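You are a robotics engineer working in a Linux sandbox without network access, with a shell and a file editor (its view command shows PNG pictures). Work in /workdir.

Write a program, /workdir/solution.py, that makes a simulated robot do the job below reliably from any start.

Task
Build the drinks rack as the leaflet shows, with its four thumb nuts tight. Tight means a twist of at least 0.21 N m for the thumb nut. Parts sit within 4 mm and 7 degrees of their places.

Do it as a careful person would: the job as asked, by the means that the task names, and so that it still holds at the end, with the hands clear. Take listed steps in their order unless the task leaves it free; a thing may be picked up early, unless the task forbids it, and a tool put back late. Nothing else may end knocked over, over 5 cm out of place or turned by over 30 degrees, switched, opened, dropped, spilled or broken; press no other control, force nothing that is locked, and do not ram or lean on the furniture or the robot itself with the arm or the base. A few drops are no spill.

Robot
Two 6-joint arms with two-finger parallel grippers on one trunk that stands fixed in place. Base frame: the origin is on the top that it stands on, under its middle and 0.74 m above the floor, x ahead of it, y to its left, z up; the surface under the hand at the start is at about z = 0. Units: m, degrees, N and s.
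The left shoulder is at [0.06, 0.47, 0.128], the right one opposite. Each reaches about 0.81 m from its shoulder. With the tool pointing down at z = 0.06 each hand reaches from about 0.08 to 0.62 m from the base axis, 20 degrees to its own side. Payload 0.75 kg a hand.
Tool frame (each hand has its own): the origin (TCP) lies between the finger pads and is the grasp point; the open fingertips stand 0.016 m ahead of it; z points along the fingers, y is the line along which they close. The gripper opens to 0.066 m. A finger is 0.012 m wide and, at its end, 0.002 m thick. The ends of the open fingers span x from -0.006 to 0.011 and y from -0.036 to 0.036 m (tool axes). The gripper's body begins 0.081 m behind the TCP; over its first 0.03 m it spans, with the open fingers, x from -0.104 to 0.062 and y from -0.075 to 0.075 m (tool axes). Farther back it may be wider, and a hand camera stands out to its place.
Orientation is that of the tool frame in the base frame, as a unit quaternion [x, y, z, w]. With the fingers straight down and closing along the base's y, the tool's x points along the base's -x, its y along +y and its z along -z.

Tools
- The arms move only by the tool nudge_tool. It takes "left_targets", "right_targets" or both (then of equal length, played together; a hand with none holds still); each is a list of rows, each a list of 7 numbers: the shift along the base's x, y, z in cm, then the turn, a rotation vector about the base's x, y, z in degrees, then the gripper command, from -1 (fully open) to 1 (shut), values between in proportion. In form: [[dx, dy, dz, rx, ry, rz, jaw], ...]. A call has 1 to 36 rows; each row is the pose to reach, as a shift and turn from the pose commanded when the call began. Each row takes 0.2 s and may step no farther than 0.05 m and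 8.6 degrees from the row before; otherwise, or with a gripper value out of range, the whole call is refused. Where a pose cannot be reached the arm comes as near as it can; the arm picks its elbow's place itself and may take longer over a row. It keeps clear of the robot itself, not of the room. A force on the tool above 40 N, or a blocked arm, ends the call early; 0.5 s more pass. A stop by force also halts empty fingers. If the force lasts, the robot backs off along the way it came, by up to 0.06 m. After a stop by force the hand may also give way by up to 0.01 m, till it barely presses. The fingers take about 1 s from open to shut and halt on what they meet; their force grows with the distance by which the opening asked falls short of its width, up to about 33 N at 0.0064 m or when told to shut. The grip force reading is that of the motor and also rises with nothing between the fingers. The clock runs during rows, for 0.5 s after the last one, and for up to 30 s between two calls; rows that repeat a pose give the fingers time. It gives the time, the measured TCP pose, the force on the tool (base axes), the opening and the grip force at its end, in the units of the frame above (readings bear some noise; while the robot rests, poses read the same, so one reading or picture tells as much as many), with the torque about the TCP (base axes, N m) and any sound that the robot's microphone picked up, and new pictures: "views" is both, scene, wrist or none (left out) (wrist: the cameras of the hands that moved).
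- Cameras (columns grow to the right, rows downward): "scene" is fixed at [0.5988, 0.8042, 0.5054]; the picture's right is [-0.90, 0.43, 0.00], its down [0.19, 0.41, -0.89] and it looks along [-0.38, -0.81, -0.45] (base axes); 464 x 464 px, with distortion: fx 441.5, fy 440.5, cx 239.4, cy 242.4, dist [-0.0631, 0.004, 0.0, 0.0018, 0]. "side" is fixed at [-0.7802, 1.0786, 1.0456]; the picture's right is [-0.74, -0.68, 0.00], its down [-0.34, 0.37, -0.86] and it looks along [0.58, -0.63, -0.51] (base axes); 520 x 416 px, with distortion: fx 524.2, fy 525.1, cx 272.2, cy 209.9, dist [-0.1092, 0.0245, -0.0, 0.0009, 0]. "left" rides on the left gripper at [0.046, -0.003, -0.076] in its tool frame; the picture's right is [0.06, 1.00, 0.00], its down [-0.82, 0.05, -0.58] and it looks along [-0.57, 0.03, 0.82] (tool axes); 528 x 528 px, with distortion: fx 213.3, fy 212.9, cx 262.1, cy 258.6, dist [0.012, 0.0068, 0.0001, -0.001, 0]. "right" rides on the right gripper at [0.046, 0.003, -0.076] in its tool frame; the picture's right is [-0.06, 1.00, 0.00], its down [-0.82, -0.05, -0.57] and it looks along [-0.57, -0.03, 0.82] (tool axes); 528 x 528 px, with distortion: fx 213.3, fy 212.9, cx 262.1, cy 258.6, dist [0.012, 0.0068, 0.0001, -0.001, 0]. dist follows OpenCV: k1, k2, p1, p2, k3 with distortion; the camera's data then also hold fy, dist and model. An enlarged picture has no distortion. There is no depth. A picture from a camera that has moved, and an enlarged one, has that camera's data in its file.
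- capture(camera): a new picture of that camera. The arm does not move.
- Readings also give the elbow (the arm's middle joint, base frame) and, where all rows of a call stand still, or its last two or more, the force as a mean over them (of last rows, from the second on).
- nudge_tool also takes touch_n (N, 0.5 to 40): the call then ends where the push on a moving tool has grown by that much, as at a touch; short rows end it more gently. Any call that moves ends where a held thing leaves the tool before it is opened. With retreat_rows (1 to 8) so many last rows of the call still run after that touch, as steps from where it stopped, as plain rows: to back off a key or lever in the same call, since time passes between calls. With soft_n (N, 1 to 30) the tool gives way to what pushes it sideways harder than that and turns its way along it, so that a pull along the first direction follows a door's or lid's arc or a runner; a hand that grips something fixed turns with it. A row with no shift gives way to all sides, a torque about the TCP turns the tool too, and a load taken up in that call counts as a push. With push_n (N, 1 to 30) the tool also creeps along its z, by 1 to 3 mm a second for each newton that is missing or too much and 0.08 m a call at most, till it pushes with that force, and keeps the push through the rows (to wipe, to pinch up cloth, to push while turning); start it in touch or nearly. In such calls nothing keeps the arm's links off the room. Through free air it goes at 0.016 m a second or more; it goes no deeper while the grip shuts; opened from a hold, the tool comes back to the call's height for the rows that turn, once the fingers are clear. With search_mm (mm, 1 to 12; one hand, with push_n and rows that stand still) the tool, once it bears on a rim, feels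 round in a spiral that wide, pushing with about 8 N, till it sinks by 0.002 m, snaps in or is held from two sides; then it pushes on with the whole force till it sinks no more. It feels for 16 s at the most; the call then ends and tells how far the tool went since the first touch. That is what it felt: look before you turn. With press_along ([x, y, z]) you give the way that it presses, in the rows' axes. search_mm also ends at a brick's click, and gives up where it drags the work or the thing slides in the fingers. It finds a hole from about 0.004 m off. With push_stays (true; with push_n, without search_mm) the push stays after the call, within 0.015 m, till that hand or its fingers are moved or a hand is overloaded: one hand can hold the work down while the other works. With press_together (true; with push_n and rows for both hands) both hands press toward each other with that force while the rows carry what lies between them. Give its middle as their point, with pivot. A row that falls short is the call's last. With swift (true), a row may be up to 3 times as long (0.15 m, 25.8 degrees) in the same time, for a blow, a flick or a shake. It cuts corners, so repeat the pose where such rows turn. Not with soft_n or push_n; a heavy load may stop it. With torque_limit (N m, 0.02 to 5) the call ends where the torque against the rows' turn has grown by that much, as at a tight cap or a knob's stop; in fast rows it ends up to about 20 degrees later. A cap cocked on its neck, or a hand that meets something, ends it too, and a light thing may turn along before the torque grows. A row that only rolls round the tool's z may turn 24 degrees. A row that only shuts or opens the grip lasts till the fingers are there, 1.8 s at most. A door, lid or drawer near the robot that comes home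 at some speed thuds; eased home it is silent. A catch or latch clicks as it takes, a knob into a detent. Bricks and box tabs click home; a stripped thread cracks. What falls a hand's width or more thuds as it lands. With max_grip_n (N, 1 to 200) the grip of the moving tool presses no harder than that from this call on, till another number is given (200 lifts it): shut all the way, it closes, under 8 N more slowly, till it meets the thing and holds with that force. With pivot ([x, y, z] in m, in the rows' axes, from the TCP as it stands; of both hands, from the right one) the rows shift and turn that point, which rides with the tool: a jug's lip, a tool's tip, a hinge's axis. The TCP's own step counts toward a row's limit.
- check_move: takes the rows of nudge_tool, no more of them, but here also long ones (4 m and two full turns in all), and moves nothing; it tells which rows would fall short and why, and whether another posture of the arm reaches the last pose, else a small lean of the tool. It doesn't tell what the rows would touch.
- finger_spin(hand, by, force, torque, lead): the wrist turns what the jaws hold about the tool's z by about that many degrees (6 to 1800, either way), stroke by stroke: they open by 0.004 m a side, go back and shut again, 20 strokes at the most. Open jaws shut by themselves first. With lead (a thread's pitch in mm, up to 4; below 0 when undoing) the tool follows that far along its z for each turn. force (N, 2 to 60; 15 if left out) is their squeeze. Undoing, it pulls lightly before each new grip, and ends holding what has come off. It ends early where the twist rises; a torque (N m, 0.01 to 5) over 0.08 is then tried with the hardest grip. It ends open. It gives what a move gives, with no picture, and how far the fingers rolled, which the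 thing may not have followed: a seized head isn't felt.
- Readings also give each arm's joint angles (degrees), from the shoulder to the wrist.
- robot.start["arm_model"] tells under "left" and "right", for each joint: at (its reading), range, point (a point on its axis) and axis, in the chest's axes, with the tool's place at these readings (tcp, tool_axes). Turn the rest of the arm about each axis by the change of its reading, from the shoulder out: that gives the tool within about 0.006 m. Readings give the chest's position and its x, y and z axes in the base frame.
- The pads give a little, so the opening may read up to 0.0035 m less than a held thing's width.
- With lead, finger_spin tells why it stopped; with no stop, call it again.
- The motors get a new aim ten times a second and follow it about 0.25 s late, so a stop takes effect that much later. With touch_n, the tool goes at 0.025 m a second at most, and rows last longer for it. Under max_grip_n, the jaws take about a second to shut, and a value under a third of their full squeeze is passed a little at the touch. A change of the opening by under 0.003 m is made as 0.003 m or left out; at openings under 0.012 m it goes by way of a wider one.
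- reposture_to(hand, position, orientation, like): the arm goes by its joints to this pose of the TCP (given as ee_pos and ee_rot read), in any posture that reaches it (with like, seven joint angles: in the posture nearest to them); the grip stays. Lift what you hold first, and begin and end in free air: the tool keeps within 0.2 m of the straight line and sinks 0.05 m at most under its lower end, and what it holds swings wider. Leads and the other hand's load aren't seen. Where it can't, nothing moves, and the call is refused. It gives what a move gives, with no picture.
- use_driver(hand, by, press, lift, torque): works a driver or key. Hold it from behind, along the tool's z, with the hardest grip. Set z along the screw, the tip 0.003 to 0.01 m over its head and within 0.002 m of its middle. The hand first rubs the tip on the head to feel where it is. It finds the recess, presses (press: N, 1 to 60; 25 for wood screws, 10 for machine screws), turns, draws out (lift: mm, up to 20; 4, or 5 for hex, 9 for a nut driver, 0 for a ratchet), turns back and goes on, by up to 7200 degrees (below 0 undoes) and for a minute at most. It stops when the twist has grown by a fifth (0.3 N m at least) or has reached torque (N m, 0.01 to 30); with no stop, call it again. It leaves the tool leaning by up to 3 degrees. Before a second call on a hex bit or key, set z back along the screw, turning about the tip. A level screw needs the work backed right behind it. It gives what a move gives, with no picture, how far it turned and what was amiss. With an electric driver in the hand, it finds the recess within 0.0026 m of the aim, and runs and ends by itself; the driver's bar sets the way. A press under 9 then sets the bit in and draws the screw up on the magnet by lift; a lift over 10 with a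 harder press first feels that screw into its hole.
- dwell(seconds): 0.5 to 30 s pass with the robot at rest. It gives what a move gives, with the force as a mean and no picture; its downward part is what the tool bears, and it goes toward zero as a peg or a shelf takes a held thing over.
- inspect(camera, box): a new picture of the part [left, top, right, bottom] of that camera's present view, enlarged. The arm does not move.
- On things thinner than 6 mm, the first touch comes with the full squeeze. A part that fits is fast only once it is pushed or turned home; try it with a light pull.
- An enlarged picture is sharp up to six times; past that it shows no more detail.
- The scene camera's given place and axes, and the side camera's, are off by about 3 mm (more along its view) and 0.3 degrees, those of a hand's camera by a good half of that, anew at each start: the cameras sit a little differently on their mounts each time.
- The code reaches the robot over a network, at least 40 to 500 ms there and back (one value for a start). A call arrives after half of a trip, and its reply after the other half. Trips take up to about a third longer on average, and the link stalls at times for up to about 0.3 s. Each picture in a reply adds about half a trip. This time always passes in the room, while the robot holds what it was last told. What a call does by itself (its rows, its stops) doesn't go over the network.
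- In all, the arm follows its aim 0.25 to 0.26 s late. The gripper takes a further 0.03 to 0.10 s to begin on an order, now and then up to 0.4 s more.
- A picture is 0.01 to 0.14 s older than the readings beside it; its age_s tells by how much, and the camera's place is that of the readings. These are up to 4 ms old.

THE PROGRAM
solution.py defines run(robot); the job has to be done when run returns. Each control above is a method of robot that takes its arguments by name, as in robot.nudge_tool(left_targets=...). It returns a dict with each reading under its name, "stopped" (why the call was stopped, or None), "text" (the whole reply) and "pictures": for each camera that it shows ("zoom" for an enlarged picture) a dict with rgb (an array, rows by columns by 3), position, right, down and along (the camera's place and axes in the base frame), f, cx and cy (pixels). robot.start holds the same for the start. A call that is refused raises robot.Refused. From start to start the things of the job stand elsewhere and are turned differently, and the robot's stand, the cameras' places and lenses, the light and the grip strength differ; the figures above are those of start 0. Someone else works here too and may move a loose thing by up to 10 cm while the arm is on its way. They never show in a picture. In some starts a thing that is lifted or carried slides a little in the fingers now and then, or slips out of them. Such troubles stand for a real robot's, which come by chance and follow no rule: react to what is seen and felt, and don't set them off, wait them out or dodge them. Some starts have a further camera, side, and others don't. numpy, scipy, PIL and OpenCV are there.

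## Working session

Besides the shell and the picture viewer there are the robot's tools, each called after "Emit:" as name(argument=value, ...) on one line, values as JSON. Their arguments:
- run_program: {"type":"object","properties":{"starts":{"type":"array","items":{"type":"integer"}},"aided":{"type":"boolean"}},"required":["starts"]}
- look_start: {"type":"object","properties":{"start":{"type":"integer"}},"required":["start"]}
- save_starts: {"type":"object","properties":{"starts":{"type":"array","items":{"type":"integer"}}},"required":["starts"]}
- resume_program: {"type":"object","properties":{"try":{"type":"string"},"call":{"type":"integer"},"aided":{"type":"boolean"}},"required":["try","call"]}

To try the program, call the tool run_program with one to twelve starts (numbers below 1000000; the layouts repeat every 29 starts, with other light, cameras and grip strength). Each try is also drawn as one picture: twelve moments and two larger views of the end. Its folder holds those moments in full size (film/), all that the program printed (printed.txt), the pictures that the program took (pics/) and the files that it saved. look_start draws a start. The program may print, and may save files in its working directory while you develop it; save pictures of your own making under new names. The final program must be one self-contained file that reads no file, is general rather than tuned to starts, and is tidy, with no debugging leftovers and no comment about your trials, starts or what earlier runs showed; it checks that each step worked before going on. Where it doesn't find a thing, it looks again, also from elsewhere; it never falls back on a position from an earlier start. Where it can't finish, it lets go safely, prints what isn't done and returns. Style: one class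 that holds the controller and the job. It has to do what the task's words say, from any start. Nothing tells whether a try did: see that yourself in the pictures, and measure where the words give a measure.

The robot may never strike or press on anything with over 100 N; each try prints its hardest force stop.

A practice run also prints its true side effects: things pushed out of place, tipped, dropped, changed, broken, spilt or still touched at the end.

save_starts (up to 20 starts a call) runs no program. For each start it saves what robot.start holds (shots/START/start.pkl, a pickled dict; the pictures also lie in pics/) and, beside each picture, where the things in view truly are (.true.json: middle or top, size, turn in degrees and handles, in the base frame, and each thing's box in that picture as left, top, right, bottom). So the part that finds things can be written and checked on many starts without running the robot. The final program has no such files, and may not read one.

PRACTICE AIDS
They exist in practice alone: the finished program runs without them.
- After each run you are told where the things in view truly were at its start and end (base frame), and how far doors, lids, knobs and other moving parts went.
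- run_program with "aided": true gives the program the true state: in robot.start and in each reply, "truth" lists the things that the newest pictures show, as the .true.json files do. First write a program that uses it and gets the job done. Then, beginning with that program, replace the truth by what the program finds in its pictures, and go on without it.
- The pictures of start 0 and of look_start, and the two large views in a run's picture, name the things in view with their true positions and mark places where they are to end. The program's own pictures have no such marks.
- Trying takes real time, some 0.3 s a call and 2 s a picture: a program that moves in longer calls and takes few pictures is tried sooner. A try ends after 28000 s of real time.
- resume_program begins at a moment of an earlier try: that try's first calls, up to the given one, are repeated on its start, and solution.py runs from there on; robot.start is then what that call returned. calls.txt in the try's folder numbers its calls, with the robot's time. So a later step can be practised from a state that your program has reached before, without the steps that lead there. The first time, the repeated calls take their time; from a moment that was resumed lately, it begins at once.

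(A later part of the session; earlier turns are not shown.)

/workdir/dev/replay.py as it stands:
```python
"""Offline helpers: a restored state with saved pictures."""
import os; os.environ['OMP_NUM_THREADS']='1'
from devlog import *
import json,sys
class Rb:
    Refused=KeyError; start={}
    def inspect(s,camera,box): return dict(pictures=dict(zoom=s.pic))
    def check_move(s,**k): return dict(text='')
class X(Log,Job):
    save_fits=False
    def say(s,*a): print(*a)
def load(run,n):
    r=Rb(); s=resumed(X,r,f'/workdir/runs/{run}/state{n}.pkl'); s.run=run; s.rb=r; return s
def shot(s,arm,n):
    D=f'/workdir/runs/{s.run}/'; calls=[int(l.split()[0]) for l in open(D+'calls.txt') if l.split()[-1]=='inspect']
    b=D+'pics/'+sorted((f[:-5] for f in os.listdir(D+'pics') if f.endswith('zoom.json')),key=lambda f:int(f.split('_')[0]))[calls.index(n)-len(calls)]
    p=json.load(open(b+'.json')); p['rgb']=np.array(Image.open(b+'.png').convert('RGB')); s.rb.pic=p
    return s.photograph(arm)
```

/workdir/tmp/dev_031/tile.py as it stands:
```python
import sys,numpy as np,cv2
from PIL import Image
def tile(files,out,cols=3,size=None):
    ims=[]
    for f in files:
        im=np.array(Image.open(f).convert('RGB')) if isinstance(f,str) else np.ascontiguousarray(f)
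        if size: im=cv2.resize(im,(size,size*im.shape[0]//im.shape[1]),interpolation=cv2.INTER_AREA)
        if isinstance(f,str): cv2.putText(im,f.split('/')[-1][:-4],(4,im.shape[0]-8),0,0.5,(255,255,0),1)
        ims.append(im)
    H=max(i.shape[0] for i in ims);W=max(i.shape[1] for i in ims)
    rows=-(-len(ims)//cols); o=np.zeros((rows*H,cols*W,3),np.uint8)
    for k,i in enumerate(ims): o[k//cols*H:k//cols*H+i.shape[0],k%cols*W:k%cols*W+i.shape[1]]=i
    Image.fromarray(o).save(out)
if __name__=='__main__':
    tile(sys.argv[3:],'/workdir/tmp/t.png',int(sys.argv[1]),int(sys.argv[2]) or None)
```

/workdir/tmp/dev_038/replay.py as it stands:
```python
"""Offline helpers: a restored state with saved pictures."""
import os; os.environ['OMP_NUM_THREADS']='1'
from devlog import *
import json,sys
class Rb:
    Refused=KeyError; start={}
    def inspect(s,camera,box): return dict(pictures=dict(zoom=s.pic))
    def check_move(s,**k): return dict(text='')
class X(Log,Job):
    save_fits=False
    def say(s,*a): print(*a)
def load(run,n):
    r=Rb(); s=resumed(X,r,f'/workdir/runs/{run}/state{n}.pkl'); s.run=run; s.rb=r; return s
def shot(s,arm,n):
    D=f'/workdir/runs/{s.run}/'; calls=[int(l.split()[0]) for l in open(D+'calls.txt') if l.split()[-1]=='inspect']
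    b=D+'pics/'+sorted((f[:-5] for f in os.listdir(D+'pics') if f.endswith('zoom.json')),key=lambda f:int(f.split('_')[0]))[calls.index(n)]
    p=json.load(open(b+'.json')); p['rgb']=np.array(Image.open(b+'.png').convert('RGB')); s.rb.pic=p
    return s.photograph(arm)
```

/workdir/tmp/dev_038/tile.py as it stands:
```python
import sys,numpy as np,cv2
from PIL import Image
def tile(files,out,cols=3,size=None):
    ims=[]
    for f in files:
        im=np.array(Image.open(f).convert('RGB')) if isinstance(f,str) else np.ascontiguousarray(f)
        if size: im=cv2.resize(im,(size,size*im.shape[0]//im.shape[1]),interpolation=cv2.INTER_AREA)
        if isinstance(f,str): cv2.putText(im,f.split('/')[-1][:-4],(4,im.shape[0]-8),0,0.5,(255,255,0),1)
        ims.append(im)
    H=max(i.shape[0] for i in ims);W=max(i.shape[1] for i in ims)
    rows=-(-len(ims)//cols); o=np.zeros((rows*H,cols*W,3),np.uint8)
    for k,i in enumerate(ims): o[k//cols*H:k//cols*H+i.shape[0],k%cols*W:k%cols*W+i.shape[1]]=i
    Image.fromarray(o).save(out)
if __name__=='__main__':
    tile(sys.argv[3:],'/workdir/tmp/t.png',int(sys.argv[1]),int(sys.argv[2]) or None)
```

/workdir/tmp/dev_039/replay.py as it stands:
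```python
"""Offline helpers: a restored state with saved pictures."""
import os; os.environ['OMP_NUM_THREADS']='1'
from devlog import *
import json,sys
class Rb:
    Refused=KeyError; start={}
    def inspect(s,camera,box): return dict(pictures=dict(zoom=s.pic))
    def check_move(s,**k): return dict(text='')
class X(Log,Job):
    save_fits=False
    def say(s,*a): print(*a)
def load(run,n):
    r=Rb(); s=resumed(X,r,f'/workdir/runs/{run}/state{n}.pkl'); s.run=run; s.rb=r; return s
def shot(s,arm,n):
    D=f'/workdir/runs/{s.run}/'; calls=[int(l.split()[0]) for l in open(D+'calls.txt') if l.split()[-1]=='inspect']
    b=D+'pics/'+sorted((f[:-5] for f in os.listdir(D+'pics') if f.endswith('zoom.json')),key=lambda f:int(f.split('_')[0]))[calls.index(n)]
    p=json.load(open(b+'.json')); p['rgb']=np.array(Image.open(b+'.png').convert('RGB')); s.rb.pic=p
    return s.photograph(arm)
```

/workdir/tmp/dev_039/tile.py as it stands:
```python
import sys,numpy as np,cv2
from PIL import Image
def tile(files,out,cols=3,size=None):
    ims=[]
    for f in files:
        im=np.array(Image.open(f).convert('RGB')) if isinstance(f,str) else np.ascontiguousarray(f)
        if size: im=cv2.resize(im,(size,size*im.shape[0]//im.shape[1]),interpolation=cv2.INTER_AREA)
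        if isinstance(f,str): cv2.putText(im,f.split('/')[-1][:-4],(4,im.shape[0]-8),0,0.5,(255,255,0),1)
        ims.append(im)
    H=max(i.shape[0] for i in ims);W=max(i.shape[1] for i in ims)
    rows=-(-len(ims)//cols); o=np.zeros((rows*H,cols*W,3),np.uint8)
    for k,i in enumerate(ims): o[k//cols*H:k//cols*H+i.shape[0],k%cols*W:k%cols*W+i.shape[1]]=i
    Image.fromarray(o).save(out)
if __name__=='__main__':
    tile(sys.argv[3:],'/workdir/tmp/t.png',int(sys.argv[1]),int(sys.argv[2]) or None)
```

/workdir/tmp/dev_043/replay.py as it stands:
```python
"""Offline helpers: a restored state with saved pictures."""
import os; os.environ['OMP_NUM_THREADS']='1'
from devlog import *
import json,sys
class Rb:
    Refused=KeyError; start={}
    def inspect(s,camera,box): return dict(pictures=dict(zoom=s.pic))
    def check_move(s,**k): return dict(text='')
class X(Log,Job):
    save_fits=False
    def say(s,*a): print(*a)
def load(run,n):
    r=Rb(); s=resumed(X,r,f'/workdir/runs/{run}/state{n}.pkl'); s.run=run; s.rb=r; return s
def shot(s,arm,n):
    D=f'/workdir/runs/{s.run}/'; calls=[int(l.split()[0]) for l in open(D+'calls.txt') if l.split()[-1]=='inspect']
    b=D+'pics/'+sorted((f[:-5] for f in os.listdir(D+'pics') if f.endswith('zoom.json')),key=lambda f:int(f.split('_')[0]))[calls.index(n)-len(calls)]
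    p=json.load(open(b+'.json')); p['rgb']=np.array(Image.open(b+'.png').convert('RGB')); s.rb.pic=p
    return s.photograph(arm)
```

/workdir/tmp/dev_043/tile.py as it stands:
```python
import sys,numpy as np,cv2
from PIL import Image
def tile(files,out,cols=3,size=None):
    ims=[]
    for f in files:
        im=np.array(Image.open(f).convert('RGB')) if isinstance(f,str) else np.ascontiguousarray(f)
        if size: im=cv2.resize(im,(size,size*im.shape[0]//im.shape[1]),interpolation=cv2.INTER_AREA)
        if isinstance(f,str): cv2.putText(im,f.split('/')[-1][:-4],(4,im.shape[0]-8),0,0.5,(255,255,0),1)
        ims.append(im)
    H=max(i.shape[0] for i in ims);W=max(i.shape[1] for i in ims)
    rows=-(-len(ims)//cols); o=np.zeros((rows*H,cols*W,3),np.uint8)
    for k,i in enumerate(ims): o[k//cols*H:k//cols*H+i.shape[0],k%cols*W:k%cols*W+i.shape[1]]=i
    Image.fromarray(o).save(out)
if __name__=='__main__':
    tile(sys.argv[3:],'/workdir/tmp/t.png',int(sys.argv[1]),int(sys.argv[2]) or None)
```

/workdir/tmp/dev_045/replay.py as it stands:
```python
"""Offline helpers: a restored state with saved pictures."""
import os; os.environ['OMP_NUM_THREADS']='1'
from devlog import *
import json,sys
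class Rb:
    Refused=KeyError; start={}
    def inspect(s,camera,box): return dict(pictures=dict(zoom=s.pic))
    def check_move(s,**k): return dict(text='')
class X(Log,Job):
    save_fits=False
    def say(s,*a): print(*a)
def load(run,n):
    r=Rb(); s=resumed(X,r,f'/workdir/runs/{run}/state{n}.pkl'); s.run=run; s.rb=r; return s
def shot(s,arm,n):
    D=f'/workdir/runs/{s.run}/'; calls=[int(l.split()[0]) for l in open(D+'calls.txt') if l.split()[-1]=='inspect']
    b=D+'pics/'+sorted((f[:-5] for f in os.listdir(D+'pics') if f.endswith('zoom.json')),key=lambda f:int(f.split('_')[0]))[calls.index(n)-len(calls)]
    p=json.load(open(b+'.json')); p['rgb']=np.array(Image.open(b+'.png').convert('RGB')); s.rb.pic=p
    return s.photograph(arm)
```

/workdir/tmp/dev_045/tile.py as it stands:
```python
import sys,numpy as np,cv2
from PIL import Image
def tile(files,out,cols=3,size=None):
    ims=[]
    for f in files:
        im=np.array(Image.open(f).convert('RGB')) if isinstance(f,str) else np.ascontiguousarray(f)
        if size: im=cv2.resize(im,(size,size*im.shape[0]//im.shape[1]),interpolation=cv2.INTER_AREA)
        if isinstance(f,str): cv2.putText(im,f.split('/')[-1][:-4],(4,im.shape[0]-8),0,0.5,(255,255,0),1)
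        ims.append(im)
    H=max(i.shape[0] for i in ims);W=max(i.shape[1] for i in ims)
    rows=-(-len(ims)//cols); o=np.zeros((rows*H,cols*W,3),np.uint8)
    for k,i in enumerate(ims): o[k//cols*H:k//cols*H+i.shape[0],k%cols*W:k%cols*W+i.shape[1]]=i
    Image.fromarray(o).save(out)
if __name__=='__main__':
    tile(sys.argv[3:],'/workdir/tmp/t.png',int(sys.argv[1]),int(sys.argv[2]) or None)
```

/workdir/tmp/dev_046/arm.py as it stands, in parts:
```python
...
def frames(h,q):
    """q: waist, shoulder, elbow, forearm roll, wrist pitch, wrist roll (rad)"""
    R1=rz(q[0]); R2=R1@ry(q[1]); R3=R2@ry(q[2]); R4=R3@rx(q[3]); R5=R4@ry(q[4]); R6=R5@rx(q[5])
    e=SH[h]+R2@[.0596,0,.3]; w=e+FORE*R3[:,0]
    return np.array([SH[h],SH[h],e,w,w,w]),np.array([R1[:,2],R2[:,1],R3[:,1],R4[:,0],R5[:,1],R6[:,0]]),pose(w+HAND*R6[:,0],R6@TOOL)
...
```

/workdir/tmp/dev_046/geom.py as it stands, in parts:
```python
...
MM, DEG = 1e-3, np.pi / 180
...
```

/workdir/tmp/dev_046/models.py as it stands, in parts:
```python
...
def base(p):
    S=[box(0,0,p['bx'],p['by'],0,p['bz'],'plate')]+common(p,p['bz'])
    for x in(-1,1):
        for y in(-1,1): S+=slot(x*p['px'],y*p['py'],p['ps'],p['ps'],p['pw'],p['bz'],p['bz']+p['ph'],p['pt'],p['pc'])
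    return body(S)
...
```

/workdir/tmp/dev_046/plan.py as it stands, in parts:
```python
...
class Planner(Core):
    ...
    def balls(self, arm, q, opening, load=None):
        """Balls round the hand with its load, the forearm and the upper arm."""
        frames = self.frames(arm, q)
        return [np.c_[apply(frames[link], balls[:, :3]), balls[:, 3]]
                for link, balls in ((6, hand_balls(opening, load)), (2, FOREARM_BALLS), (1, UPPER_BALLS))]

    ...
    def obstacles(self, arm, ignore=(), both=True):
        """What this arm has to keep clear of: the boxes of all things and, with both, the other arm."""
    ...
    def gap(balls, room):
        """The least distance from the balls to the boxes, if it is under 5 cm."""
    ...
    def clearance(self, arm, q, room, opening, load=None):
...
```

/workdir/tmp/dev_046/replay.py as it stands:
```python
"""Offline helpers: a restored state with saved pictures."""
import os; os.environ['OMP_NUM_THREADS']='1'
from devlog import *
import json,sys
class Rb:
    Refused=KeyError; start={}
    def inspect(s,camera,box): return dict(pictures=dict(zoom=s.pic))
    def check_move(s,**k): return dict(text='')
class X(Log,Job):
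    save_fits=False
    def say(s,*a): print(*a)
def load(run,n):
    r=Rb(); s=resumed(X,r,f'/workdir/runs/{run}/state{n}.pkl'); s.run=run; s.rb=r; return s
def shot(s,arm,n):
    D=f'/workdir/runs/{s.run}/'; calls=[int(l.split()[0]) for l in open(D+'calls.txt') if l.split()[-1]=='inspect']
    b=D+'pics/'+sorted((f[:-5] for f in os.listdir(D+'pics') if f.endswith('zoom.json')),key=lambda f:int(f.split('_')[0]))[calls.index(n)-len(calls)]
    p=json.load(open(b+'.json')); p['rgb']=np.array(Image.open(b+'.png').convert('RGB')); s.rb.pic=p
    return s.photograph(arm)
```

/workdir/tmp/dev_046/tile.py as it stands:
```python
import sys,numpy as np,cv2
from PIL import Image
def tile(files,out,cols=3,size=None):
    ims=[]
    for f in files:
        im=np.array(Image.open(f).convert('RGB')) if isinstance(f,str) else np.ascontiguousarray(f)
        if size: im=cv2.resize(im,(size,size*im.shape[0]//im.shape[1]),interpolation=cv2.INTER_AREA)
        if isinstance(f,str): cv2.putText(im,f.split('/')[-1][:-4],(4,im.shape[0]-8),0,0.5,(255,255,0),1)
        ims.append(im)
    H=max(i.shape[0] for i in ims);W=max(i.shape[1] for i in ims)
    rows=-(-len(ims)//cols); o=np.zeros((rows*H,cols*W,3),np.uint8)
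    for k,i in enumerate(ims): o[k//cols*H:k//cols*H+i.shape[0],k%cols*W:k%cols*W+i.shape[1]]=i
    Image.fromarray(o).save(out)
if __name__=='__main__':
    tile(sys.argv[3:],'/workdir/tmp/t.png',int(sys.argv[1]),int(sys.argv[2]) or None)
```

```bash
cd /workdir; awk -F'#' '{split($2,a," "); if (a[1]>=237 && a[1]<=430) print}' runs/046_start4/out.txt | grep -v "lined up" | cut -c1-220 | head -150
```

```text
 442.3 #237 DROPPING post 0.11 [ 516.34 -298.98   84.62]
 444.2 #240 SAVED 240
 444.2 #240 TROUBLE the post slipped out of the fingers
 452.4 #242   pic84 right base score 0.80 n 231 surprise 0.5 [ 0.37 -0.04 -0.54 -0.02  0.1  -0.03] 
 452.4 #242   pic84 right deck score 0.66 n 44 surprise 0.4 [ 0.02  0.54 -0.12 -0.05  0.   -0.01] REJECT
 452.4 #242   pic84 right tray score 0.84 n 943 surprise 0.6 [-0.32 -0.45 -0.61  0.03 -0.04  0.01] 
 452.4 #242   tumbled post 1 0.165 [ 626.82 -295.33   67.61] [0.9  0.21 0.37]
 460.6 #244   pic85 right tray score 0.78 n 233 surprise 1.7 [ 0.04  0.   -0.45 -0.14  0.05  0.1 ] 
 460.6 #244   tumbled post 2 0.238 [ 635.6  -286.28   12.13] [0.96 0.28 0.02]
 460.6 #245   pic86 right post score 0.76 n 335 surprise 0.5 [-0.18 -1.22  1.56  1.29 -1.32  0.41] 
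 460.6 #245   pic86 right post score 0.58 n 379 surprise 1.0 [ 0.15 -0.89  0.51  1.32 -1.29  0.46] REJECT
 460.6 #245   pic86 right post score 0.67 n 326 surprise 1.2 [-0.1  -1.04  1.15  1.32 -1.26  0.46] 
 460.6 #245   pic86 right post score 0.65 n 277 surprise 1.3 [-0.37 -1.    1.34  1.6  -1.3   0.52] REJECT
 460.6 #245   pic86 right post score 0.80 n 226 surprise 0.5 [-0.44 -1.35  2.15  1.35 -1.46  0.33] 
 460.6 #245   pic86 right post score 0.61 n 350 surprise 0.6 [ 0.06 -1.1   1.03  1.16 -1.31  0.41] REJECT
 460.6 #245 FOUND post [ 655.26 -282.     10.2 ] [ 0.97  0.26 -0.  ]
 460.6 #245   TRUTH post est-true [11.26  2.    0.2 ] yaw -0.0 tilt 90.2 90
 468.6 #247   pic87 right post score 0.61 n 423 surprise 1.3 [-0.04  0.31 -0.31 -0.35  1.34  2.35] 
 468.6 #247   merits [ 68.  116.5  47.   17.5  32.  154. ]
 468.6 #247   pic87 right post score 0.86 n 385 surprise 0.5 [ 0.02  0.18 -0.44  0.19  0.19  0.28] 
 468.6 #247 EXAMINED post [ 635.72 -287.25   10.88] [ 0.97  0.26 -0.  ]
 468.6 #247   TRUTH post est-true [-8.28 -3.25  0.88] yaw -0.0 tilt 90.1 90
 468.6 #247 PLAN post right left tilt -20 0.02 15.8 False [ 555.55 -308.71   11.  ] [411.39 128.67  17.91]
 472.9 #249   pic88 right post score 0.85 n 265 surprise 0.2 [-0.1  -0.22 -0.44 -0.   -0.    0.05] 
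 472.9 #249   TRUTH post est-true [-8.71 -3.44  0.94] yaw -0.0 tilt 90.1 90
 475.1 #251   pic89 right post score 0.82 n 282 surprise 1.2 [-0.06 -0.13  1.13 -0.06  0.    0.01] 
 475.1 #251   TRUTH post est-true [-7.84 -3.34  0.49] yaw -0.0 tilt 90.0 90
 480.8 #256   gripped 0.0192 32.7 [-0.91  0.35 -0.1   0.23 -0.1  -0.01]
 483.7 #259   pic90 right post score 0.76 n 244 surprise 0.5 [ 0.04  1.01  0.97 -0.45  0.06  0.06] 
 483.7 #259   pic90 right post score 0.76 n 248 surprise 1.8 [ 0.17  6.72 -3.04 -0.45  0.03  0.05] 
 483.7 #259   pic90 right post score 0.76 n 246 surprise 3.5 [ 0.32 12.42 -7.07 -0.47  0.1   0.11] 
 483.7 #259   pic90 right post score 0.31 n 291 surprise 3.9 [ -0.36   8.15 -16.67  -3.43   0.04   0.28] REJECT
 483.7 #259   pic90 right post score 0.27 n 255 surprise 3.9 [  0.18  15.14 -12.04  -4.54  -0.04   0.23] REJECT
 483.7 #259   TRUTH post est-true [-7.27 -3.38  0.03] yaw -0.1 tilt 90.3 91
 483.7 #259   in hand [-2.02 -0.04  0.75 -0.05 -0.29  0.01]
 492.0 #261   pic91 right post score 0.67 n 144 surprise 0.4 [-0.03 -0.86 -0.37 -0.08 -0.02  0.  ] 
 492.0 #261   pic91 right post score 0.63 n 142 surprise 1.9 [ 0.37  4.67  3.06  0.41 -0.04 -0.01] 
 492.0 #261   pic91 right post score 0.48 n 143 surprise 3.8 [ 0.67  7.67  6.6   3.22 -0.15 -0.12] REJECT
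 492.0 #261   pic91 right post score 0.49 n 164 surprise 2.2 [ 0.04  5.8  -8.1  -1.48  0.09  0.06] REJECT
 492.0 #261   pic91 right post score 0.41 n 150 surprise 2.8 [ 0.35 10.68 -6.86 -2.49  0.12  0.08] REJECT
 492.0 #261   TRUTH post est-true [-6.27  1.61  1.27] yaw -0.1 tilt 25.7 25
 492.0 #261   in hand [-1.08 -0.02  1.01 -0.04 -0.38  0.02]
 499.5 #263   pic92 left post score 0.68 n 413 surprise 1.0 [ 0.06 -0.79  1.52  0.02  0.25  0.15] 
 499.5 #263   pic92 left post score 0.39 n 442 surprise 1.0 [ 0.19  1.69 -1.96 -1.    0.22  0.04] REJECT
 499.5 #263   pic92 left post score 0.33 n 427 surprise 1.2 [ 0.18  1.73  3.39 -1.    0.23  0.08] REJECT
 499.5 #263   pic92 left post score 0.24 n 402 surprise 1.2 [ 0.53  5.48  2.18  5.47 -0.49  0.01] REJECT
 499.5 #263   pic92 left post score 0.13 n 418 surprise 2.4 [-1.24  4.07  5.81 -0.99  0.18 -0.11] REJECT
 499.5 #263   TRUTH post est-true [-6.41  1.62  0.25] yaw -0.9 tilt 25.6 25
 499.5 #263   in hand [ 0.21 -0.02  0.22 -0.12 -0.39 -0.07]
 499.5 #263   merits [76.  55.  93.  94.5 57.  19.5]
 499.5 #263   pic92 left post score 0.79 n 353 surprise 0.3 [ 0.08  0.29 -0.29  0.19  0.12 -0.26] 
 499.5 #263 TROUBLE the post is the other way round
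 514.2 #268   pic93 right post score 0.50 n 275 surprise 0.3 [ 0.11  0.75  0.04 -0.34  0.06  0.03] REJECT
 514.2 #268   pic93 right post score 0.51 n 271 surprise 1.8 [ 0.25  6.48 -3.81 -0.4   0.05  0.  ] REJECT
 514.2 #268   pic93 right post score 0.48 n 277 surprise 3.5 [ 0.38 12.17 -7.82 -0.44  0.04 -0.02] REJECT
 514.2 #268   pic93 right post score 0.26 n 294 surprise 2.5 [  0.05   9.4  -10.92  -4.32   0.12   0.16] REJECT
 514.2 #268   pic93 right post score 0.24 n 284 surprise 3.6 [  0.29  15.46 -12.92  -5.52   0.15   0.19] REJECT
 514.2 #268   TRUTH post est-true [5.86 0.75 0.13] yaw -0.7 tilt 89.5 90
 514.2 #268   in hand [-106.87    0.12   40.26   -0.09  179.44   -0.59]
 517.9 #269   entered [ 0.7  -0.11 23.98  0.05 -0.31 -0.35] [0.3, 0.7, 1.5]
 520.2 #270   seated [ 0.7  -0.51  0.32  0.2  -0.09 -0.27] [0.6, 1.2, 4.7]
 520.2 #271   pic94 right post score 0.58 n 353 surprise 0.4 [ 0.15  0.54  0.03 -0.13  0.11  0.1 ] REJECT
 520.2 #271   pic94 right post score 0.59 n 407 surprise 4.3 [ -0.94  -5.27 -19.81  -0.24   0.13   0.08] REJECT
 520.2 #271   pic94 right post score 0.60 n 404 surprise 4.6 [ -0.8    0.46 -23.78  -0.25   0.12   0.07] 
 520.2 #271   TRUTH post est-true [-12.36  -4.63   0.42] yaw -0.3 tilt 90.6 90
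 520.2 #271   in hand [-88.95   0.22  33.54  -0.07 179.18  -0.78]
 520.2 #271   short [-18.24  -5.28   0.68   0.33  -0.4   -0.25]
 525.7 #275   pic95 right post score 0.65 n 279 surprise 0.5 [-0.21  0.12  0.03  0.13  0.03  0.51] 
 525.7 #275   TRUTH post est-true [6.03 0.45 0.52] yaw -0.3 tilt 90.1 90
 525.7 #275   placed [-0.13  0.09 -0.09 -0.1  -0.22 -0.45]
 530.6 #278 PLAN post right left tilt -20 0.02 20.5 False [ 730.31 -262.48   10.61] [411.04 128.75  17.91]
 539.2 #281   pic96 right post score 0.62 n 252 surprise 0.2 [-0.12 -0.11 -0.07  0.08  0.06  0.11] 
 539.2 #281   TRUTH post est-true [6.   0.33 0.54] yaw -0.3 tilt 90.0 90
 541.5 #283   pic97 right post score 0.64 n 267 surprise 0.2 [ 0.18 -0.07  0.04  0.04  0.08  0.16] 
 541.5 #283   TRUTH post est-true [6.   0.5  0.52] yaw -0.3 tilt 90.0 90
 547.4 #288   gripped 0.0192 33.1 [ 0.27  0.23  1.06  0.13 -0.27  0.02]
 550.3 #291   pic98 right post score 0.46 n 259 surprise 0.5 [-0.07  0.85 -0.41 -0.38 -0.25  0.27] REJECT
 550.3 #291   pic98 right post score 0.45 n 257 surprise 1.9 [ 0.06  6.57 -4.22 -0.43 -0.26  0.23] REJECT
 550.3 #291   pic98 right post score 0.44 n 259 surprise 3.6 [ 0.2  12.28 -8.14 -0.48 -0.27  0.21] REJECT
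 550.3 #291   pic98 right post score 0.18 n 280 surprise 2.5 [ 0.03  7.77 -8.96 -5.59 -0.21  0.48] REJECT
 550.3 #291   pic98 right post score 0.14 n 250 surprise 3.4 [ 0.37 13.41 -8.25 -7.67 -0.16  0.51] REJECT
 550.3 #291   TRUTH post est-true [ 5.27  0.78 -0.15] yaw -0.3 tilt 89.3 90
 550.3 #291   in hand [ 0.67  0.    0.88 -0.    0.3  -0.  ]
 557.9 #293   pic99 right post score 0.68 n 263 surprise 0.5 [-0.03  0.83  0.85 -0.39 -0.2   0.3 ] 
 557.9 #293   pic99 right post score 0.67 n 257 surprise 1.4 [-0.44 -2.92 -5.04 -0.69 -0.19  0.32] 
 557.9 #293   pic99 right post score 0.50 n 263 surprise 0.6 [-0.13  0.67  1.1   0.6  -0.27  0.34] REJECT
 557.9 #293   pic99 right post score 0.56 n 254 surprise 0.5 [-0.18  0.8  -0.01 -0.45 -0.15  0.43] REJECT
 557.9 #293   pic99 right post score 0.53 n 259 surprise 1.5 [-0.59 -2.98 -5.73 -0.63 -0.14  0.43] REJECT
 557.9 #293   TRUTH post est-true [ -5.09   0.64 -14.16] yaw -1.8 tilt 1.9 178
 557.9 #293   in hand [-0.41  0.08  1.31  0.01 -0.09  0.35]
 564.0 #295   pic100 left post score 0.68 n 254 surprise 1.3 [ 0.09  0.24  2.23  0.36  0.32 -0.  ] 
 564.0 #295   pic100 left post score 0.68 n 254 surprise 2.3 [-0.39  6.53  0.71  0.56  0.27  0.02] 
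 564.0 #295   pic100 left post score 0.56 n 270 surprise 2.2 [ 0.26 -5.05  3.63  0.13  0.39 -0.07] REJECT
 564.0 #295   pic100 left post score 0.57 n 269 surprise 1.3 [-0.22  1.05  2.33  0.32  0.29 -0.03] REJECT
 564.0 #295   pic100 left post score 0.56 n 268 surprise 2.4 [-0.7   7.17  1.    0.43  0.21  0.  ] REJECT
 564.0 #295   TRUTH post est-true [ -4.6   -1.08 -14.59] yaw -1.4 tilt 1.5 178
 564.0 #295   in hand [-1.74  0.1  -0.45  0.25  0.29  0.32]
 564.0 #295   merits [ 45.5  26.   49.  100.5  68.5  15.5]
 564.0 #295   pic100 left post score 0.93 n 236 surprise 0.6 [ 0.02 -0.23  0.64  0.2   0.14 -0.07] 
 564.0 #295 TROUBLE the post is the other way round
 573.1 #297   pic101 right post score 0.75 n 255 surprise 1.5 [-0.27 -1.41  1.59 -0.18  0.37 -0.11] 
 573.1 #297   pic101 right post score 0.75 n 256 surprise 1.9 [-0.11  4.33 -2.4  -0.18  0.44 -0.03] 
 573.1 #297   pic101 right post score 0.76 n 256 surprise 3.4 [ 0.05 10.06 -6.39 -0.17  0.49  0.05] 
 573.1 #297   pic101 right post score 0.75 n 256 surprise 5.1 [  0.21  15.8  -10.38  -0.16   0.56   0.14] 
 573.1 #297   pic101 right post score 0.30 n 254 surprise 3.9 [ 0.46 13.19 -6.72 -0.06  0.02 -0.03] REJECT
 573.1 #297   TRUTH post est-true [-7.47 -2.28  0.76] yaw -0.7 tilt 90.0 90
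 573.1 #297   in hand [ -51.93   -0.15   21.82    0.16 -179.74   -0.34]
 577.2 #298   entered [-0.12  0.71 22.21 -0.03 -0.3   0.25] [0.1, 0.3, 2.5]
 579.5 #299   seated [-0.91  1.15 -0.48  0.19 -0.03 -0.14] [-0.3, 1.0, 6.0]
 579.5 #300   pic102 right post score 0.78 n 327 surprise 0.5 [ 0.04 -0.01 -0.51 -0.21  0.16  0.06] 
 579.5 #300   pic102 right post score 0.78 n 326 surprise 1.9 [ 0.18  5.71 -4.51 -0.21  0.15  0.05] 
 579.5 #300   pic102 right post score 0.78 n 328 surprise 3.7 [ 0.32 11.42 -8.48 -0.23  0.15  0.05] 
 579.5 #300   TRUTH post est-true [-7.84 -2.95  0.38] yaw -0.5 tilt 89.9 90
 579.5 #300   in hand [ -51.67   -0.05   21.29    0.11 -179.96   -0.1 ]
 579.5 #300   short [-1.58  0.93 -0.88  0.32 -0.2  -0.08]
 585.0 #304   pic103 right post score 0.87 n 260 surprise 1.6 [ 0.99 -1.11 -0.88 -0.33 -0.7  -1.06] 
 585.0 #304   TRUTH post est-true [-7.01 -3.31  0.82] yaw -0.4 tilt 89.9 90
 585.0 #304   placed [-0.62  0.06 -0.58  0.32 -0.03 -1.31]
 585.0 #304 PLAN post right left tilt -20 0.02 15.6 False [ 555.67 -307.22   10.6 ] [411.42 128.58  17.91]
 592.5 #307   pic104 right post score 0.85 n 263 surprise 0.5 [-0.03  0.16 -0.36 -0.02  0.01  0.02] 
 592.5 #307   TRUTH post est-true [-7.24 -3.41  1.01] yaw -0.4 tilt 89.8 90
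 594.6 #309   pic105 right post score 0.81 n 282 surprise 0.5 [ 0.05 -0.3   0.3   0.11  0.04  0.13] 
 594.6 #309   TRUTH post est-true [-7.09 -3.32  0.76] yaw -0.5 tilt 89.9 90
 600.3 #314   gripped 0.0192 33.0 [ 1.71  1.05  0.7   0.19 -0.33  0.26]
 603.1 #317   pic106 right post score 0.81 n 251 surprise 0.6 [-0.32  0.92  0.91 -0.45 -0.22  0.41] 
 603.1 #317   TRUTH post est-true [-6.53 -2.78  0.55] yaw -0.6 tilt 90.5 91
 603.1 #317   in hand [ 0.94 -0.03  0.57 -0.03 -0.09  0.45]
 608.2 #319   pic107 right post score 0.72 n 279 surprise 0.7 [-0.1   0.02 -0.21 -0.15 -0.03  0.15] 
 608.2 #319   pic107 right post score 0.73 n 278 surprise 1.9 [ 0.07  5.97 -3.64 -0.14 -0.03  0.15] 
 608.2 #319   pic107 right post score 0.71 n 277 surprise 3.7 [ 0.25 11.93 -7.04 -0.16 -0.03  0.15] 
 608.2 #319   pic107 right post score 0.27 n 270 surprise 2.7 [  0.08   9.13 -11.42  -7.14   0.33   0.27] REJECT
 608.2 #319   pic107 right post score 0.28 n 244 surprise 3.5 [  0.45  16.18 -11.8  -10.43   0.48   0.34] REJECT
 608.2 #319   TRUTH post est-true [-4.46 -0.43  0.21] yaw -0.1 tilt 84.7 85
 608.2 #319   in hand [ 1.1  -0.03  0.51 -0.08 -0.24  0.57]
 617.5 #321   pic108 left post score 0.72 n 386 surprise 0.9 [ 0.83 -0.43  1.16 -0.19  0.12  0.27] 
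 617.5 #321   pic108 left post score 0.72 n 386 surprise 1.8 [ 1.85  5.88 -0.92 -0.22  0.14  0.28] 
 617.5 #321   pic108 left post score 0.71 n 381 surprise 3.4 [ 2.86 12.2  -2.97 -0.29  0.16  0.27] 
 617.5 #321   pic108 left post score 0.44 n 386 surprise 3.9 [ 3.03 15.67 -4.98  2.32 -0.55 -0.14] REJECT
 617.5 #321   pic108 left post score 0.37 n 382 surprise 4.0 [ 4.78 20.31 -0.92  8.51 -2.16 -1.2 ] REJECT
 617.5 #321   TRUTH post est-true [-4.84 -1.59 -0.1 ] yaw -0.1 tilt 85.1 85
 617.5 #321   in hand [ 2.27 -0.05  0.44  0.05 -0.02  0.54]
 617.5 #321   merits [91.  47.5 49.  15.   1.5 28.5]
 626.5 #322   REPLY left stopped in row 29 (left hand): the arm was blocked (hand on something outside); the commanded pose is now the measured one ['the left wrist leant on something, up to 41 N', 'hardest press of base
 628.1 #323 TROUBLE the arm was stopped on its way
 629.9 #324   REPLY left None ['hardest press of base, trunk or arm so far: 41 N', 'stops so far: 1']
 631.4 #325   REPLY left None ['hardest press of base, trunk or arm so far: 41 N', 'stops so far: 1']
 632.6 #326   REPLY left None ['hardest press of base, trunk or arm so far: 41 N', 'stops so far: 1']
 637.2 #327   REPLY right None ['hardest press of base, trunk or arm so far: 41 N', 'stops so far: 1']
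 637.2 #328   pic109 right post score 0.79 n 238 surprise 0.6 [ 0.16  1.07  0.86 -0.06  0.06 -0.07] 
 637.2 #328   pic109 right post score 0.79 n 238 surprise 2.0 [ 0.3   6.81 -3.13 -0.07  0.07 -0.06] 
```

```bash
cd /workdir; grep -E " #(32[0-9]|35[5-9]|36[0-2]) " runs/046_start4/out.txt | grep -E "REPLY|TROUBLE|PLAN|lined|gripped" | cut -c1-420; sed -n 320,324p runs/046_start4/calls.txt | cut -c1-200; ls runs/046_start4 | head -30; ls runs/046_start4/film
```

```text
 626.5 #322   REPLY left stopped in row 29 (left hand): the arm was blocked (hand on something outside); the commanded pose is now the measured one ['the left wrist leant on something, up to 41 N', 'hardest press of base, trunk or arm so far: 41 N', 'stops so far: 1']
 628.1 #323 TROUBLE the arm was stopped on its way
 629.9 #324   REPLY left None ['hardest press of base, trunk or arm so far: 41 N', 'stops so far: 1']
 631.4 #325   REPLY left None ['hardest press of base, trunk or arm so far: 41 N', 'stops so far: 1']
 632.6 #326   REPLY left None ['hardest press of base, trunk or arm so far: 41 N', 'stops so far: 1']
 637.2 #327   REPLY right None ['hardest press of base, trunk or arm so far: 41 N', 'stops so far: 1']
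 641.0 #329   REPLY right None ['hardest press of base, trunk or arm so far: 41 N', 'stops so far: 1']
 685.4 #355   REPLY left None ['hardest press of base, trunk or arm so far: 41 N', 'stops so far: 1']
 691.2 #357   REPLY left None ['hardest press of base, trunk or arm so far: 41 N', 'stops so far: 1']
 693.0 #359   REPLY left stopped in row 5 (left hand): the force on the tool passed its limit at 44 N (the readings are from after the stop); the commanded pose is now the measured one ['hardest press of base, trunk or arm so far: 41 N', 'stops so far: 2, the hardest at 44 N']
 694.6 #360 TROUBLE the hand was stopped on its way
 696.7 #361   REPLY left None ['hardest press of base, trunk or arm so far: 41 N', 'stops so far: 2, the hardest at 44 N']
 698.1 #362   REPLY left None ['hardest press of base, trunk or arm so far: 41 N', 'stops so far: 2, the hardest at 44 N']
320 617.5 s nudge_tool
321 617.6 s inspect
322 626.5 s nudge_tool
323 628.1 s dwell
324 629.9 s nudge_tool
calls.txt
drop185.png
drop206.png
drop239.png
drop478.png
drop62.png
film
film.png
fit001.jpg
fit002.jpg
fit003.jpg
fit004.jpg
fit005.jpg
fit006.jpg
fit007.jpg
fit008.jpg
fit009.jpg
fit010.jpg
fit011.jpg
fit012.jpg
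fit013.jpg
fit014.jpg
fit015.jpg
fit016.jpg
fit017.jpg
fit018.jpg
fit019.jpg
fit020.jpg
fit021.jpg
fit022.jpg
00_0s.png
01_44s.png
02_75s.png
03_113s.png
04_149s.png
05_226s.png
06_280s.png
07_400s.png
08_504s.png
09_709s.png
10_833s.png
11_926s.png
```

```bash
cd /workdir; grep -E " #(34[0-9]|35[0-9]|360) " runs/046_start4/out.txt | grep -v REJECT | cut -c1-200; python3 dev/tile.py 3 420 runs/046_start4/fit108.jpg runs/046_start4/fit11[4-9].jpg runs/046_start4/fit12[01].jpg
```

```text
 660.0 #340   REPLY left None ['hardest press of base, trunk or arm so far: 41 N', 'stops so far: 1']
 661.8 #341   REPLY right None ['hardest press of base, trunk or arm so far: 41 N', 'stops so far: 1']
 661.8 #342   pic112 right post score 0.84 n 262 surprise 0.5 [ 0.03 -0.19  0.19  0.18  0.17  0.24] 
 661.8 #342   TRUTH post est-true [-6.84 -3.31  0.92] yaw -0.3 tilt 89.9 90
 664.0 #343   REPLY right None ['hardest press of base, trunk or arm so far: 41 N', 'stops so far: 1']
 664.0 #344   pic113 right post score 0.85 n 286 surprise 1.2 [ 0.18 -0.51  0.72  0.11  0.19  0.28] 
 664.0 #344   TRUTH post est-true [-6.46 -3.04  0.45] yaw -0.3 tilt 90.0 90
 665.3 #345   REPLY right None ['hardest press of base, trunk or arm so far: 41 N', 'stops so far: 1']
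 666.2 #346   REPLY right None ['hardest press of base, trunk or arm so far: 41 N', 'stops so far: 1']
 667.0 #347   REPLY right None ['hardest press of base, trunk or arm so far: 41 N', 'stops so far: 1']
 667.0 #347   lined up [-0.62  0.67  0.42  0.2   0.13  0.13]
 667.9 #348   REPLY right None ['hardest press of base, trunk or arm so far: 41 N', 'stops so far: 1']
 669.7 #349   REPLY right None ['hardest press of base, trunk or arm so far: 41 N', 'stops so far: 1']
 669.7 #349   gripped 0.0192 32.6 [ 0.9  -0.23  0.23 -0.   -0.12 -0.06]
 671.3 #350   REPLY right None ['hardest press of base, trunk or arm so far: 41 N', 'stops so far: 1']
 672.6 #351   REPLY right None ['hardest press of base, trunk or arm so far: 41 N', 'stops so far: 1']
 672.6 #352   pic114 right post score 0.78 n 243 surprise 0.6 [ 0.04  1.43  1.2  -0.42 -0.01  0.08] 
 672.6 #352   pic114 right post score 0.78 n 245 surprise 1.9 [ 0.17  7.13 -2.88 -0.43 -0.02  0.07] 
 672.6 #352   pic114 right post score 0.75 n 244 surprise 3.6 [ 0.36 12.85 -6.83 -0.45  0.09  0.17] 
 672.6 #352   TRUTH post est-true [-5.43 -2.22  0.88] yaw -0.2 tilt 89.9 90
 672.6 #352   in hand [-0.87 -0.02  0.45 -0.01 -0.3   0.07]
 679.3 #353   REPLY right None ['hardest press of base, trunk or arm so far: 41 N', 'stops so far: 1']
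 679.3 #354   pic115 right post score 0.84 n 211 surprise 0.5 [-0.07 -0.08 -0.42 -0.   -0.15 -0.11] 
 679.3 #354   TRUTH post est-true [-3.73 -0.29  0.3 ] yaw -0.7 tilt 73.9 74
 679.3 #354   in hand [-0.57 -0.02  0.14  0.17 -0.29  0.06]
 685.4 #355   REPLY left None ['hardest press of base, trunk or arm so far: 41 N', 'stops so far: 1']
 685.4 #356   pic116 left post score 0.77 n 293 surprise 0.6 [ 0.67  0.29  0.24 -0.21  0.08  0.04] 
 685.4 #356   pic116 left post score 0.77 n 292 surprise 2.0 [ 1.45  6.14 -3.04 -0.23  0.08  0.05] 
 685.4 #356   pic116 left post score 0.77 n 292 surprise 3.8 [ 2.23 11.99 -6.31 -0.27  0.08  0.07] 
 685.4 #356   pic116 left post score 0.66 n 286 surprise 4.8 [ 2.81 16.   -9.85  2.25 -0.17  0.01] 
 685.4 #356   TRUTH post est-true [-3.2  -0.56  0.55] yaw -0.7 tilt 74.0 74
 685.4 #356   in hand [-0.38 -0.04 -0.41  0.16 -0.09  0.06]
 685.4 #356   merits [82.5 51.  58.5 36.5  7.  24.5]
 691.2 #357   REPLY left None ['hardest press of base, trunk or arm so far: 41 N', 'stops so far: 1']
 691.2 #358   pic117 left post score 0.84 n 306 surprise 1.2 [ 0.58  0.31  0.5  -0.26  0.06  0.19] 
 693.0 #359   REPLY left stopped in row 5 (left hand): the force on the tool passed its limit at 44 N (the readings are from after the stop); the commanded pose is now the measured one ['hardest press
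 694.6 #360 TROUBLE the hand was stopped on its way
```

View /workdir/tmp/t.png

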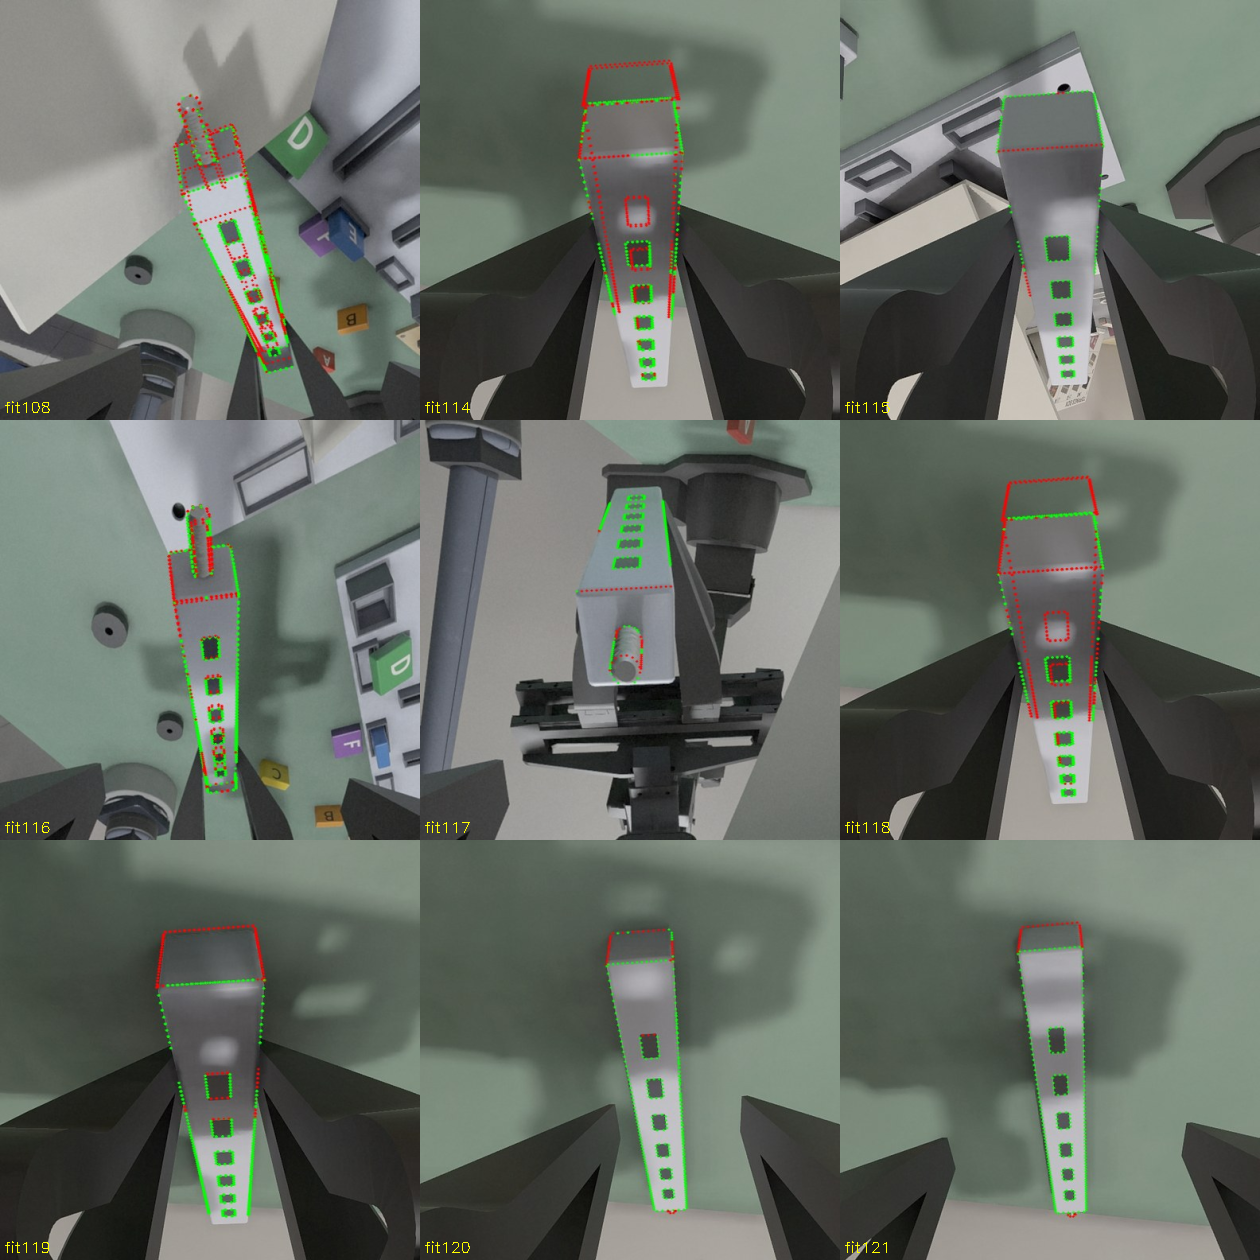

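```bash
cd /workdir; cat > /tmp/t6.py <<'E'
import sys; sys.path.insert(0,'/workdir/dev')
from replay import *
s=load('046_start4',240)
print('leaflet',None if s.leaflet.T is None else (s.leaflet.T[:3,3]*1000, s.leaflet.T[:3,2]), s.base.T[:3,3]*1000)
for nl,nr in ((321,319),(358,354)):
    shot(s,s.right,nr); shot(s,s.left,nl)
    for a in s.arms:
        F=s.frames(a,a.q); print(a.name,a.q/DEG,'tool',F[6][:3,3]*1000,F[6][:3,2],'wrist',F[4][:3,3]*1000,'elbow',F[2][:3,3]*1000)
    room=s.obstacles(s.left,both=False)
    print('gap left',[round(s.gap(b,room)*1000) for b in s.balls(s.left,s.left.q,.066)], s.clearance(s.left,s.left.q,s.obstacles(s.left),.066))
E
python3 /tmp/t6.py; grep -E " #(1[0-3][0-9]) " runs/046_start4/out.txt | grep -v REJECT | tail -32 | cut -c1-200
```

```text
leaflet (array([540.91, -26.17,  -0.05]), array([ 0.5 , -0.  ,  0.87])) [354.91 -15.66  -0.05]
left [-31.53  23.74 -29.95 -38.13 105.47  98.83] tool [365.59 139.58 254.17] [-0.47 -0.4  -0.79] wrist [458.93 219.75 411.59] elbow [206.27 378.21 379.1 ]
right [ 65.7   26.89 -23.61   4.9   57.85  12.48] tool [284.78  58.95 172.97] [ 0.1   0.44 -0.89] wrist [264.39 -29.9  350.76] elbow [ 138.05 -301.34  369.62]
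gap left [50, 50, -23] 0.035123018894948996
left [ -2.38  -0.81  41.34 -73.02 101.47 129.56] tool [263.62 274.4  215.97] [-0.39 -0.92 -0.1 ] wrist [341.22 457.5  235.22] elbow [113.18 468.58 429.83]
right [ 77.96  32.52 -27.05  -0.13  45.5   14.34] tool [193.71 141.66 158.43] [ 0.12  0.58 -0.8 ] wrist [170.59  24.89 318.91] elbow [ 104.87 -266.2   349.65]
gap left [50, 50, -18] 0.05
 229.3 #118   pic45 left base score 0.91 n 823 surprise 0.4 [-0.   -0.03 -0.04  0.05 -0.01 -0.01] 
 229.3 #118   pic45 left green score 0.77 n 77 surprise 1.0 [-0.02  0.48 -0.03 -1.28  0.36 -0.64] 
 229.3 #118   pic45 left green score 0.73 n 77 surprise 2.6 [-0.36  7.33 -0.45 -1.    0.38 -0.52] 
 229.3 #118   TRUTH green est-true [-5.97  0.21  0.24] yaw -2.9 tilt 1.4 2
 229.3 #118   in hand [-2.11 -0.11  1.31 -0.93  3.8  -0.39]
 229.3 #119   pic46 right green score 0.86 n 153 surprise 1.4 [ 0.   -0.38 -0.21 -0.67  0.21  0.01] 
 229.3 #119   in hand 2 [-1.72 -0.1   1.29 -1.06  3.13 -0.5 ]
 233.2 #122   lined up [-0.36 -0.32  0.03  0.18 -0.21  0.18]
 234.4 #123   entered [-0.44  0.43  5.42  0.22 -0.38 -0.07] [-3.2, -9.6, 5.3]
 236.1 #124   entered [-0.6  -0.7   0.48  0.44  1.47 -0.88] [1.2, 0.0, 14.7]
 237.5 #125   seated [-0.87  0.05  0.68  0.18  0.52 -0.38] [0.7, 2.2, 11.3]
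 237.5 #126   pic47 right base score 0.65 n 196 surprise 1.1 [-0.25 -0.38 -0.42  0.08 -0.03  0.04] 
 237.5 #127   pic48 left base score 0.92 n 731 surprise 1.1 [ 0.16 -0.17 -0.29  0.05  0.01  0.04] 
 237.5 #127   pic48 left green score 0.80 n 50 surprise 0.8 [ 0.17  0.7  -0.65 -1.28  0.14 -0.64] 
 237.5 #127   pic48 left green score 0.77 n 48 surprise 2.6 [-0.26  7.53 -0.72 -1.76  0.09 -0.87] 
 237.5 #127   TRUTH green est-true [-5.81  0.84  0.67] yaw -1.5 tilt 1.9 2
 237.5 #127   in hand [-2.63 -0.09  1.75 -1.29  4.55 -0.52]
 237.5 #128   pic49 right green score 0.85 n 84 surprise 2.8 [-0.1  -0.95 -1.04 -1.48  0.19  0.24] 
 237.5 #128   in hand 2 [-1.37 -0.14  1.37 -1.48  3.06 -0.48]
 237.5 #128   short [-1.21  0.34 -0.22  0.23  0.45  0.06]
 243.2 #131   REPLY right None ["right hand out of reach, approached as far as the arm can: row 3 (row 3: the arm would meet the robot's body; short by 0.015 m and 0.0 degrees)"]
 244.8 #133   pic50 left base score 0.79 n 594 surprise 0.7 [ 0.06  0.01 -0.14  0.01 -0.04  0.01] 
 244.8 #133   pic50 left green score 0.83 n 121 surprise 0.3 [-0.11 -0.02 -0.15  0.23 -0.05 -0.17] 
 244.8 #133   TRUTH green est-true [-5.26  0.49 -0.07] yaw -0.5 tilt 0.3 0
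 244.8 #133   placed [-0.09 -0.14  0.   -0.25  0.15 -0.04]
 244.8 #133 STEP DONE 0 green 2
 244.8 #133 SAVED 133
 244.8 #133 PLAN blue right right tilt 10 0.012 0.3 False [ 473.07 -181.16    0.05] [290.98 -14.65  17.94]
 255.8 #137   pic51 right blue score 0.99 n 143 surprise 2.2 [ 1.78 -1.19 -1.84  1.    0.48 -0.16] 
 255.8 #137   TRUTH blue est-true [-6.33 -0.83  0.17] yaw -0.5 tilt 0.7 0
 258.1 #139   pic52 right blue score 0.99 n 145 surprise 0.6 [ 0.06 -0.2   0.03 -0.12  0.04  0.14] 
 258.1 #139   TRUTH blue est-true [-6.39 -0.74  0.13] yaw -0.6 tilt 0.6 0
```

```bash
cd /workdir; python3 dev/tile.py 3 460 runs/046_start4/film/0[5-9]*.png runs/046_start4/film/11*.png
```

```text
(no output)
```

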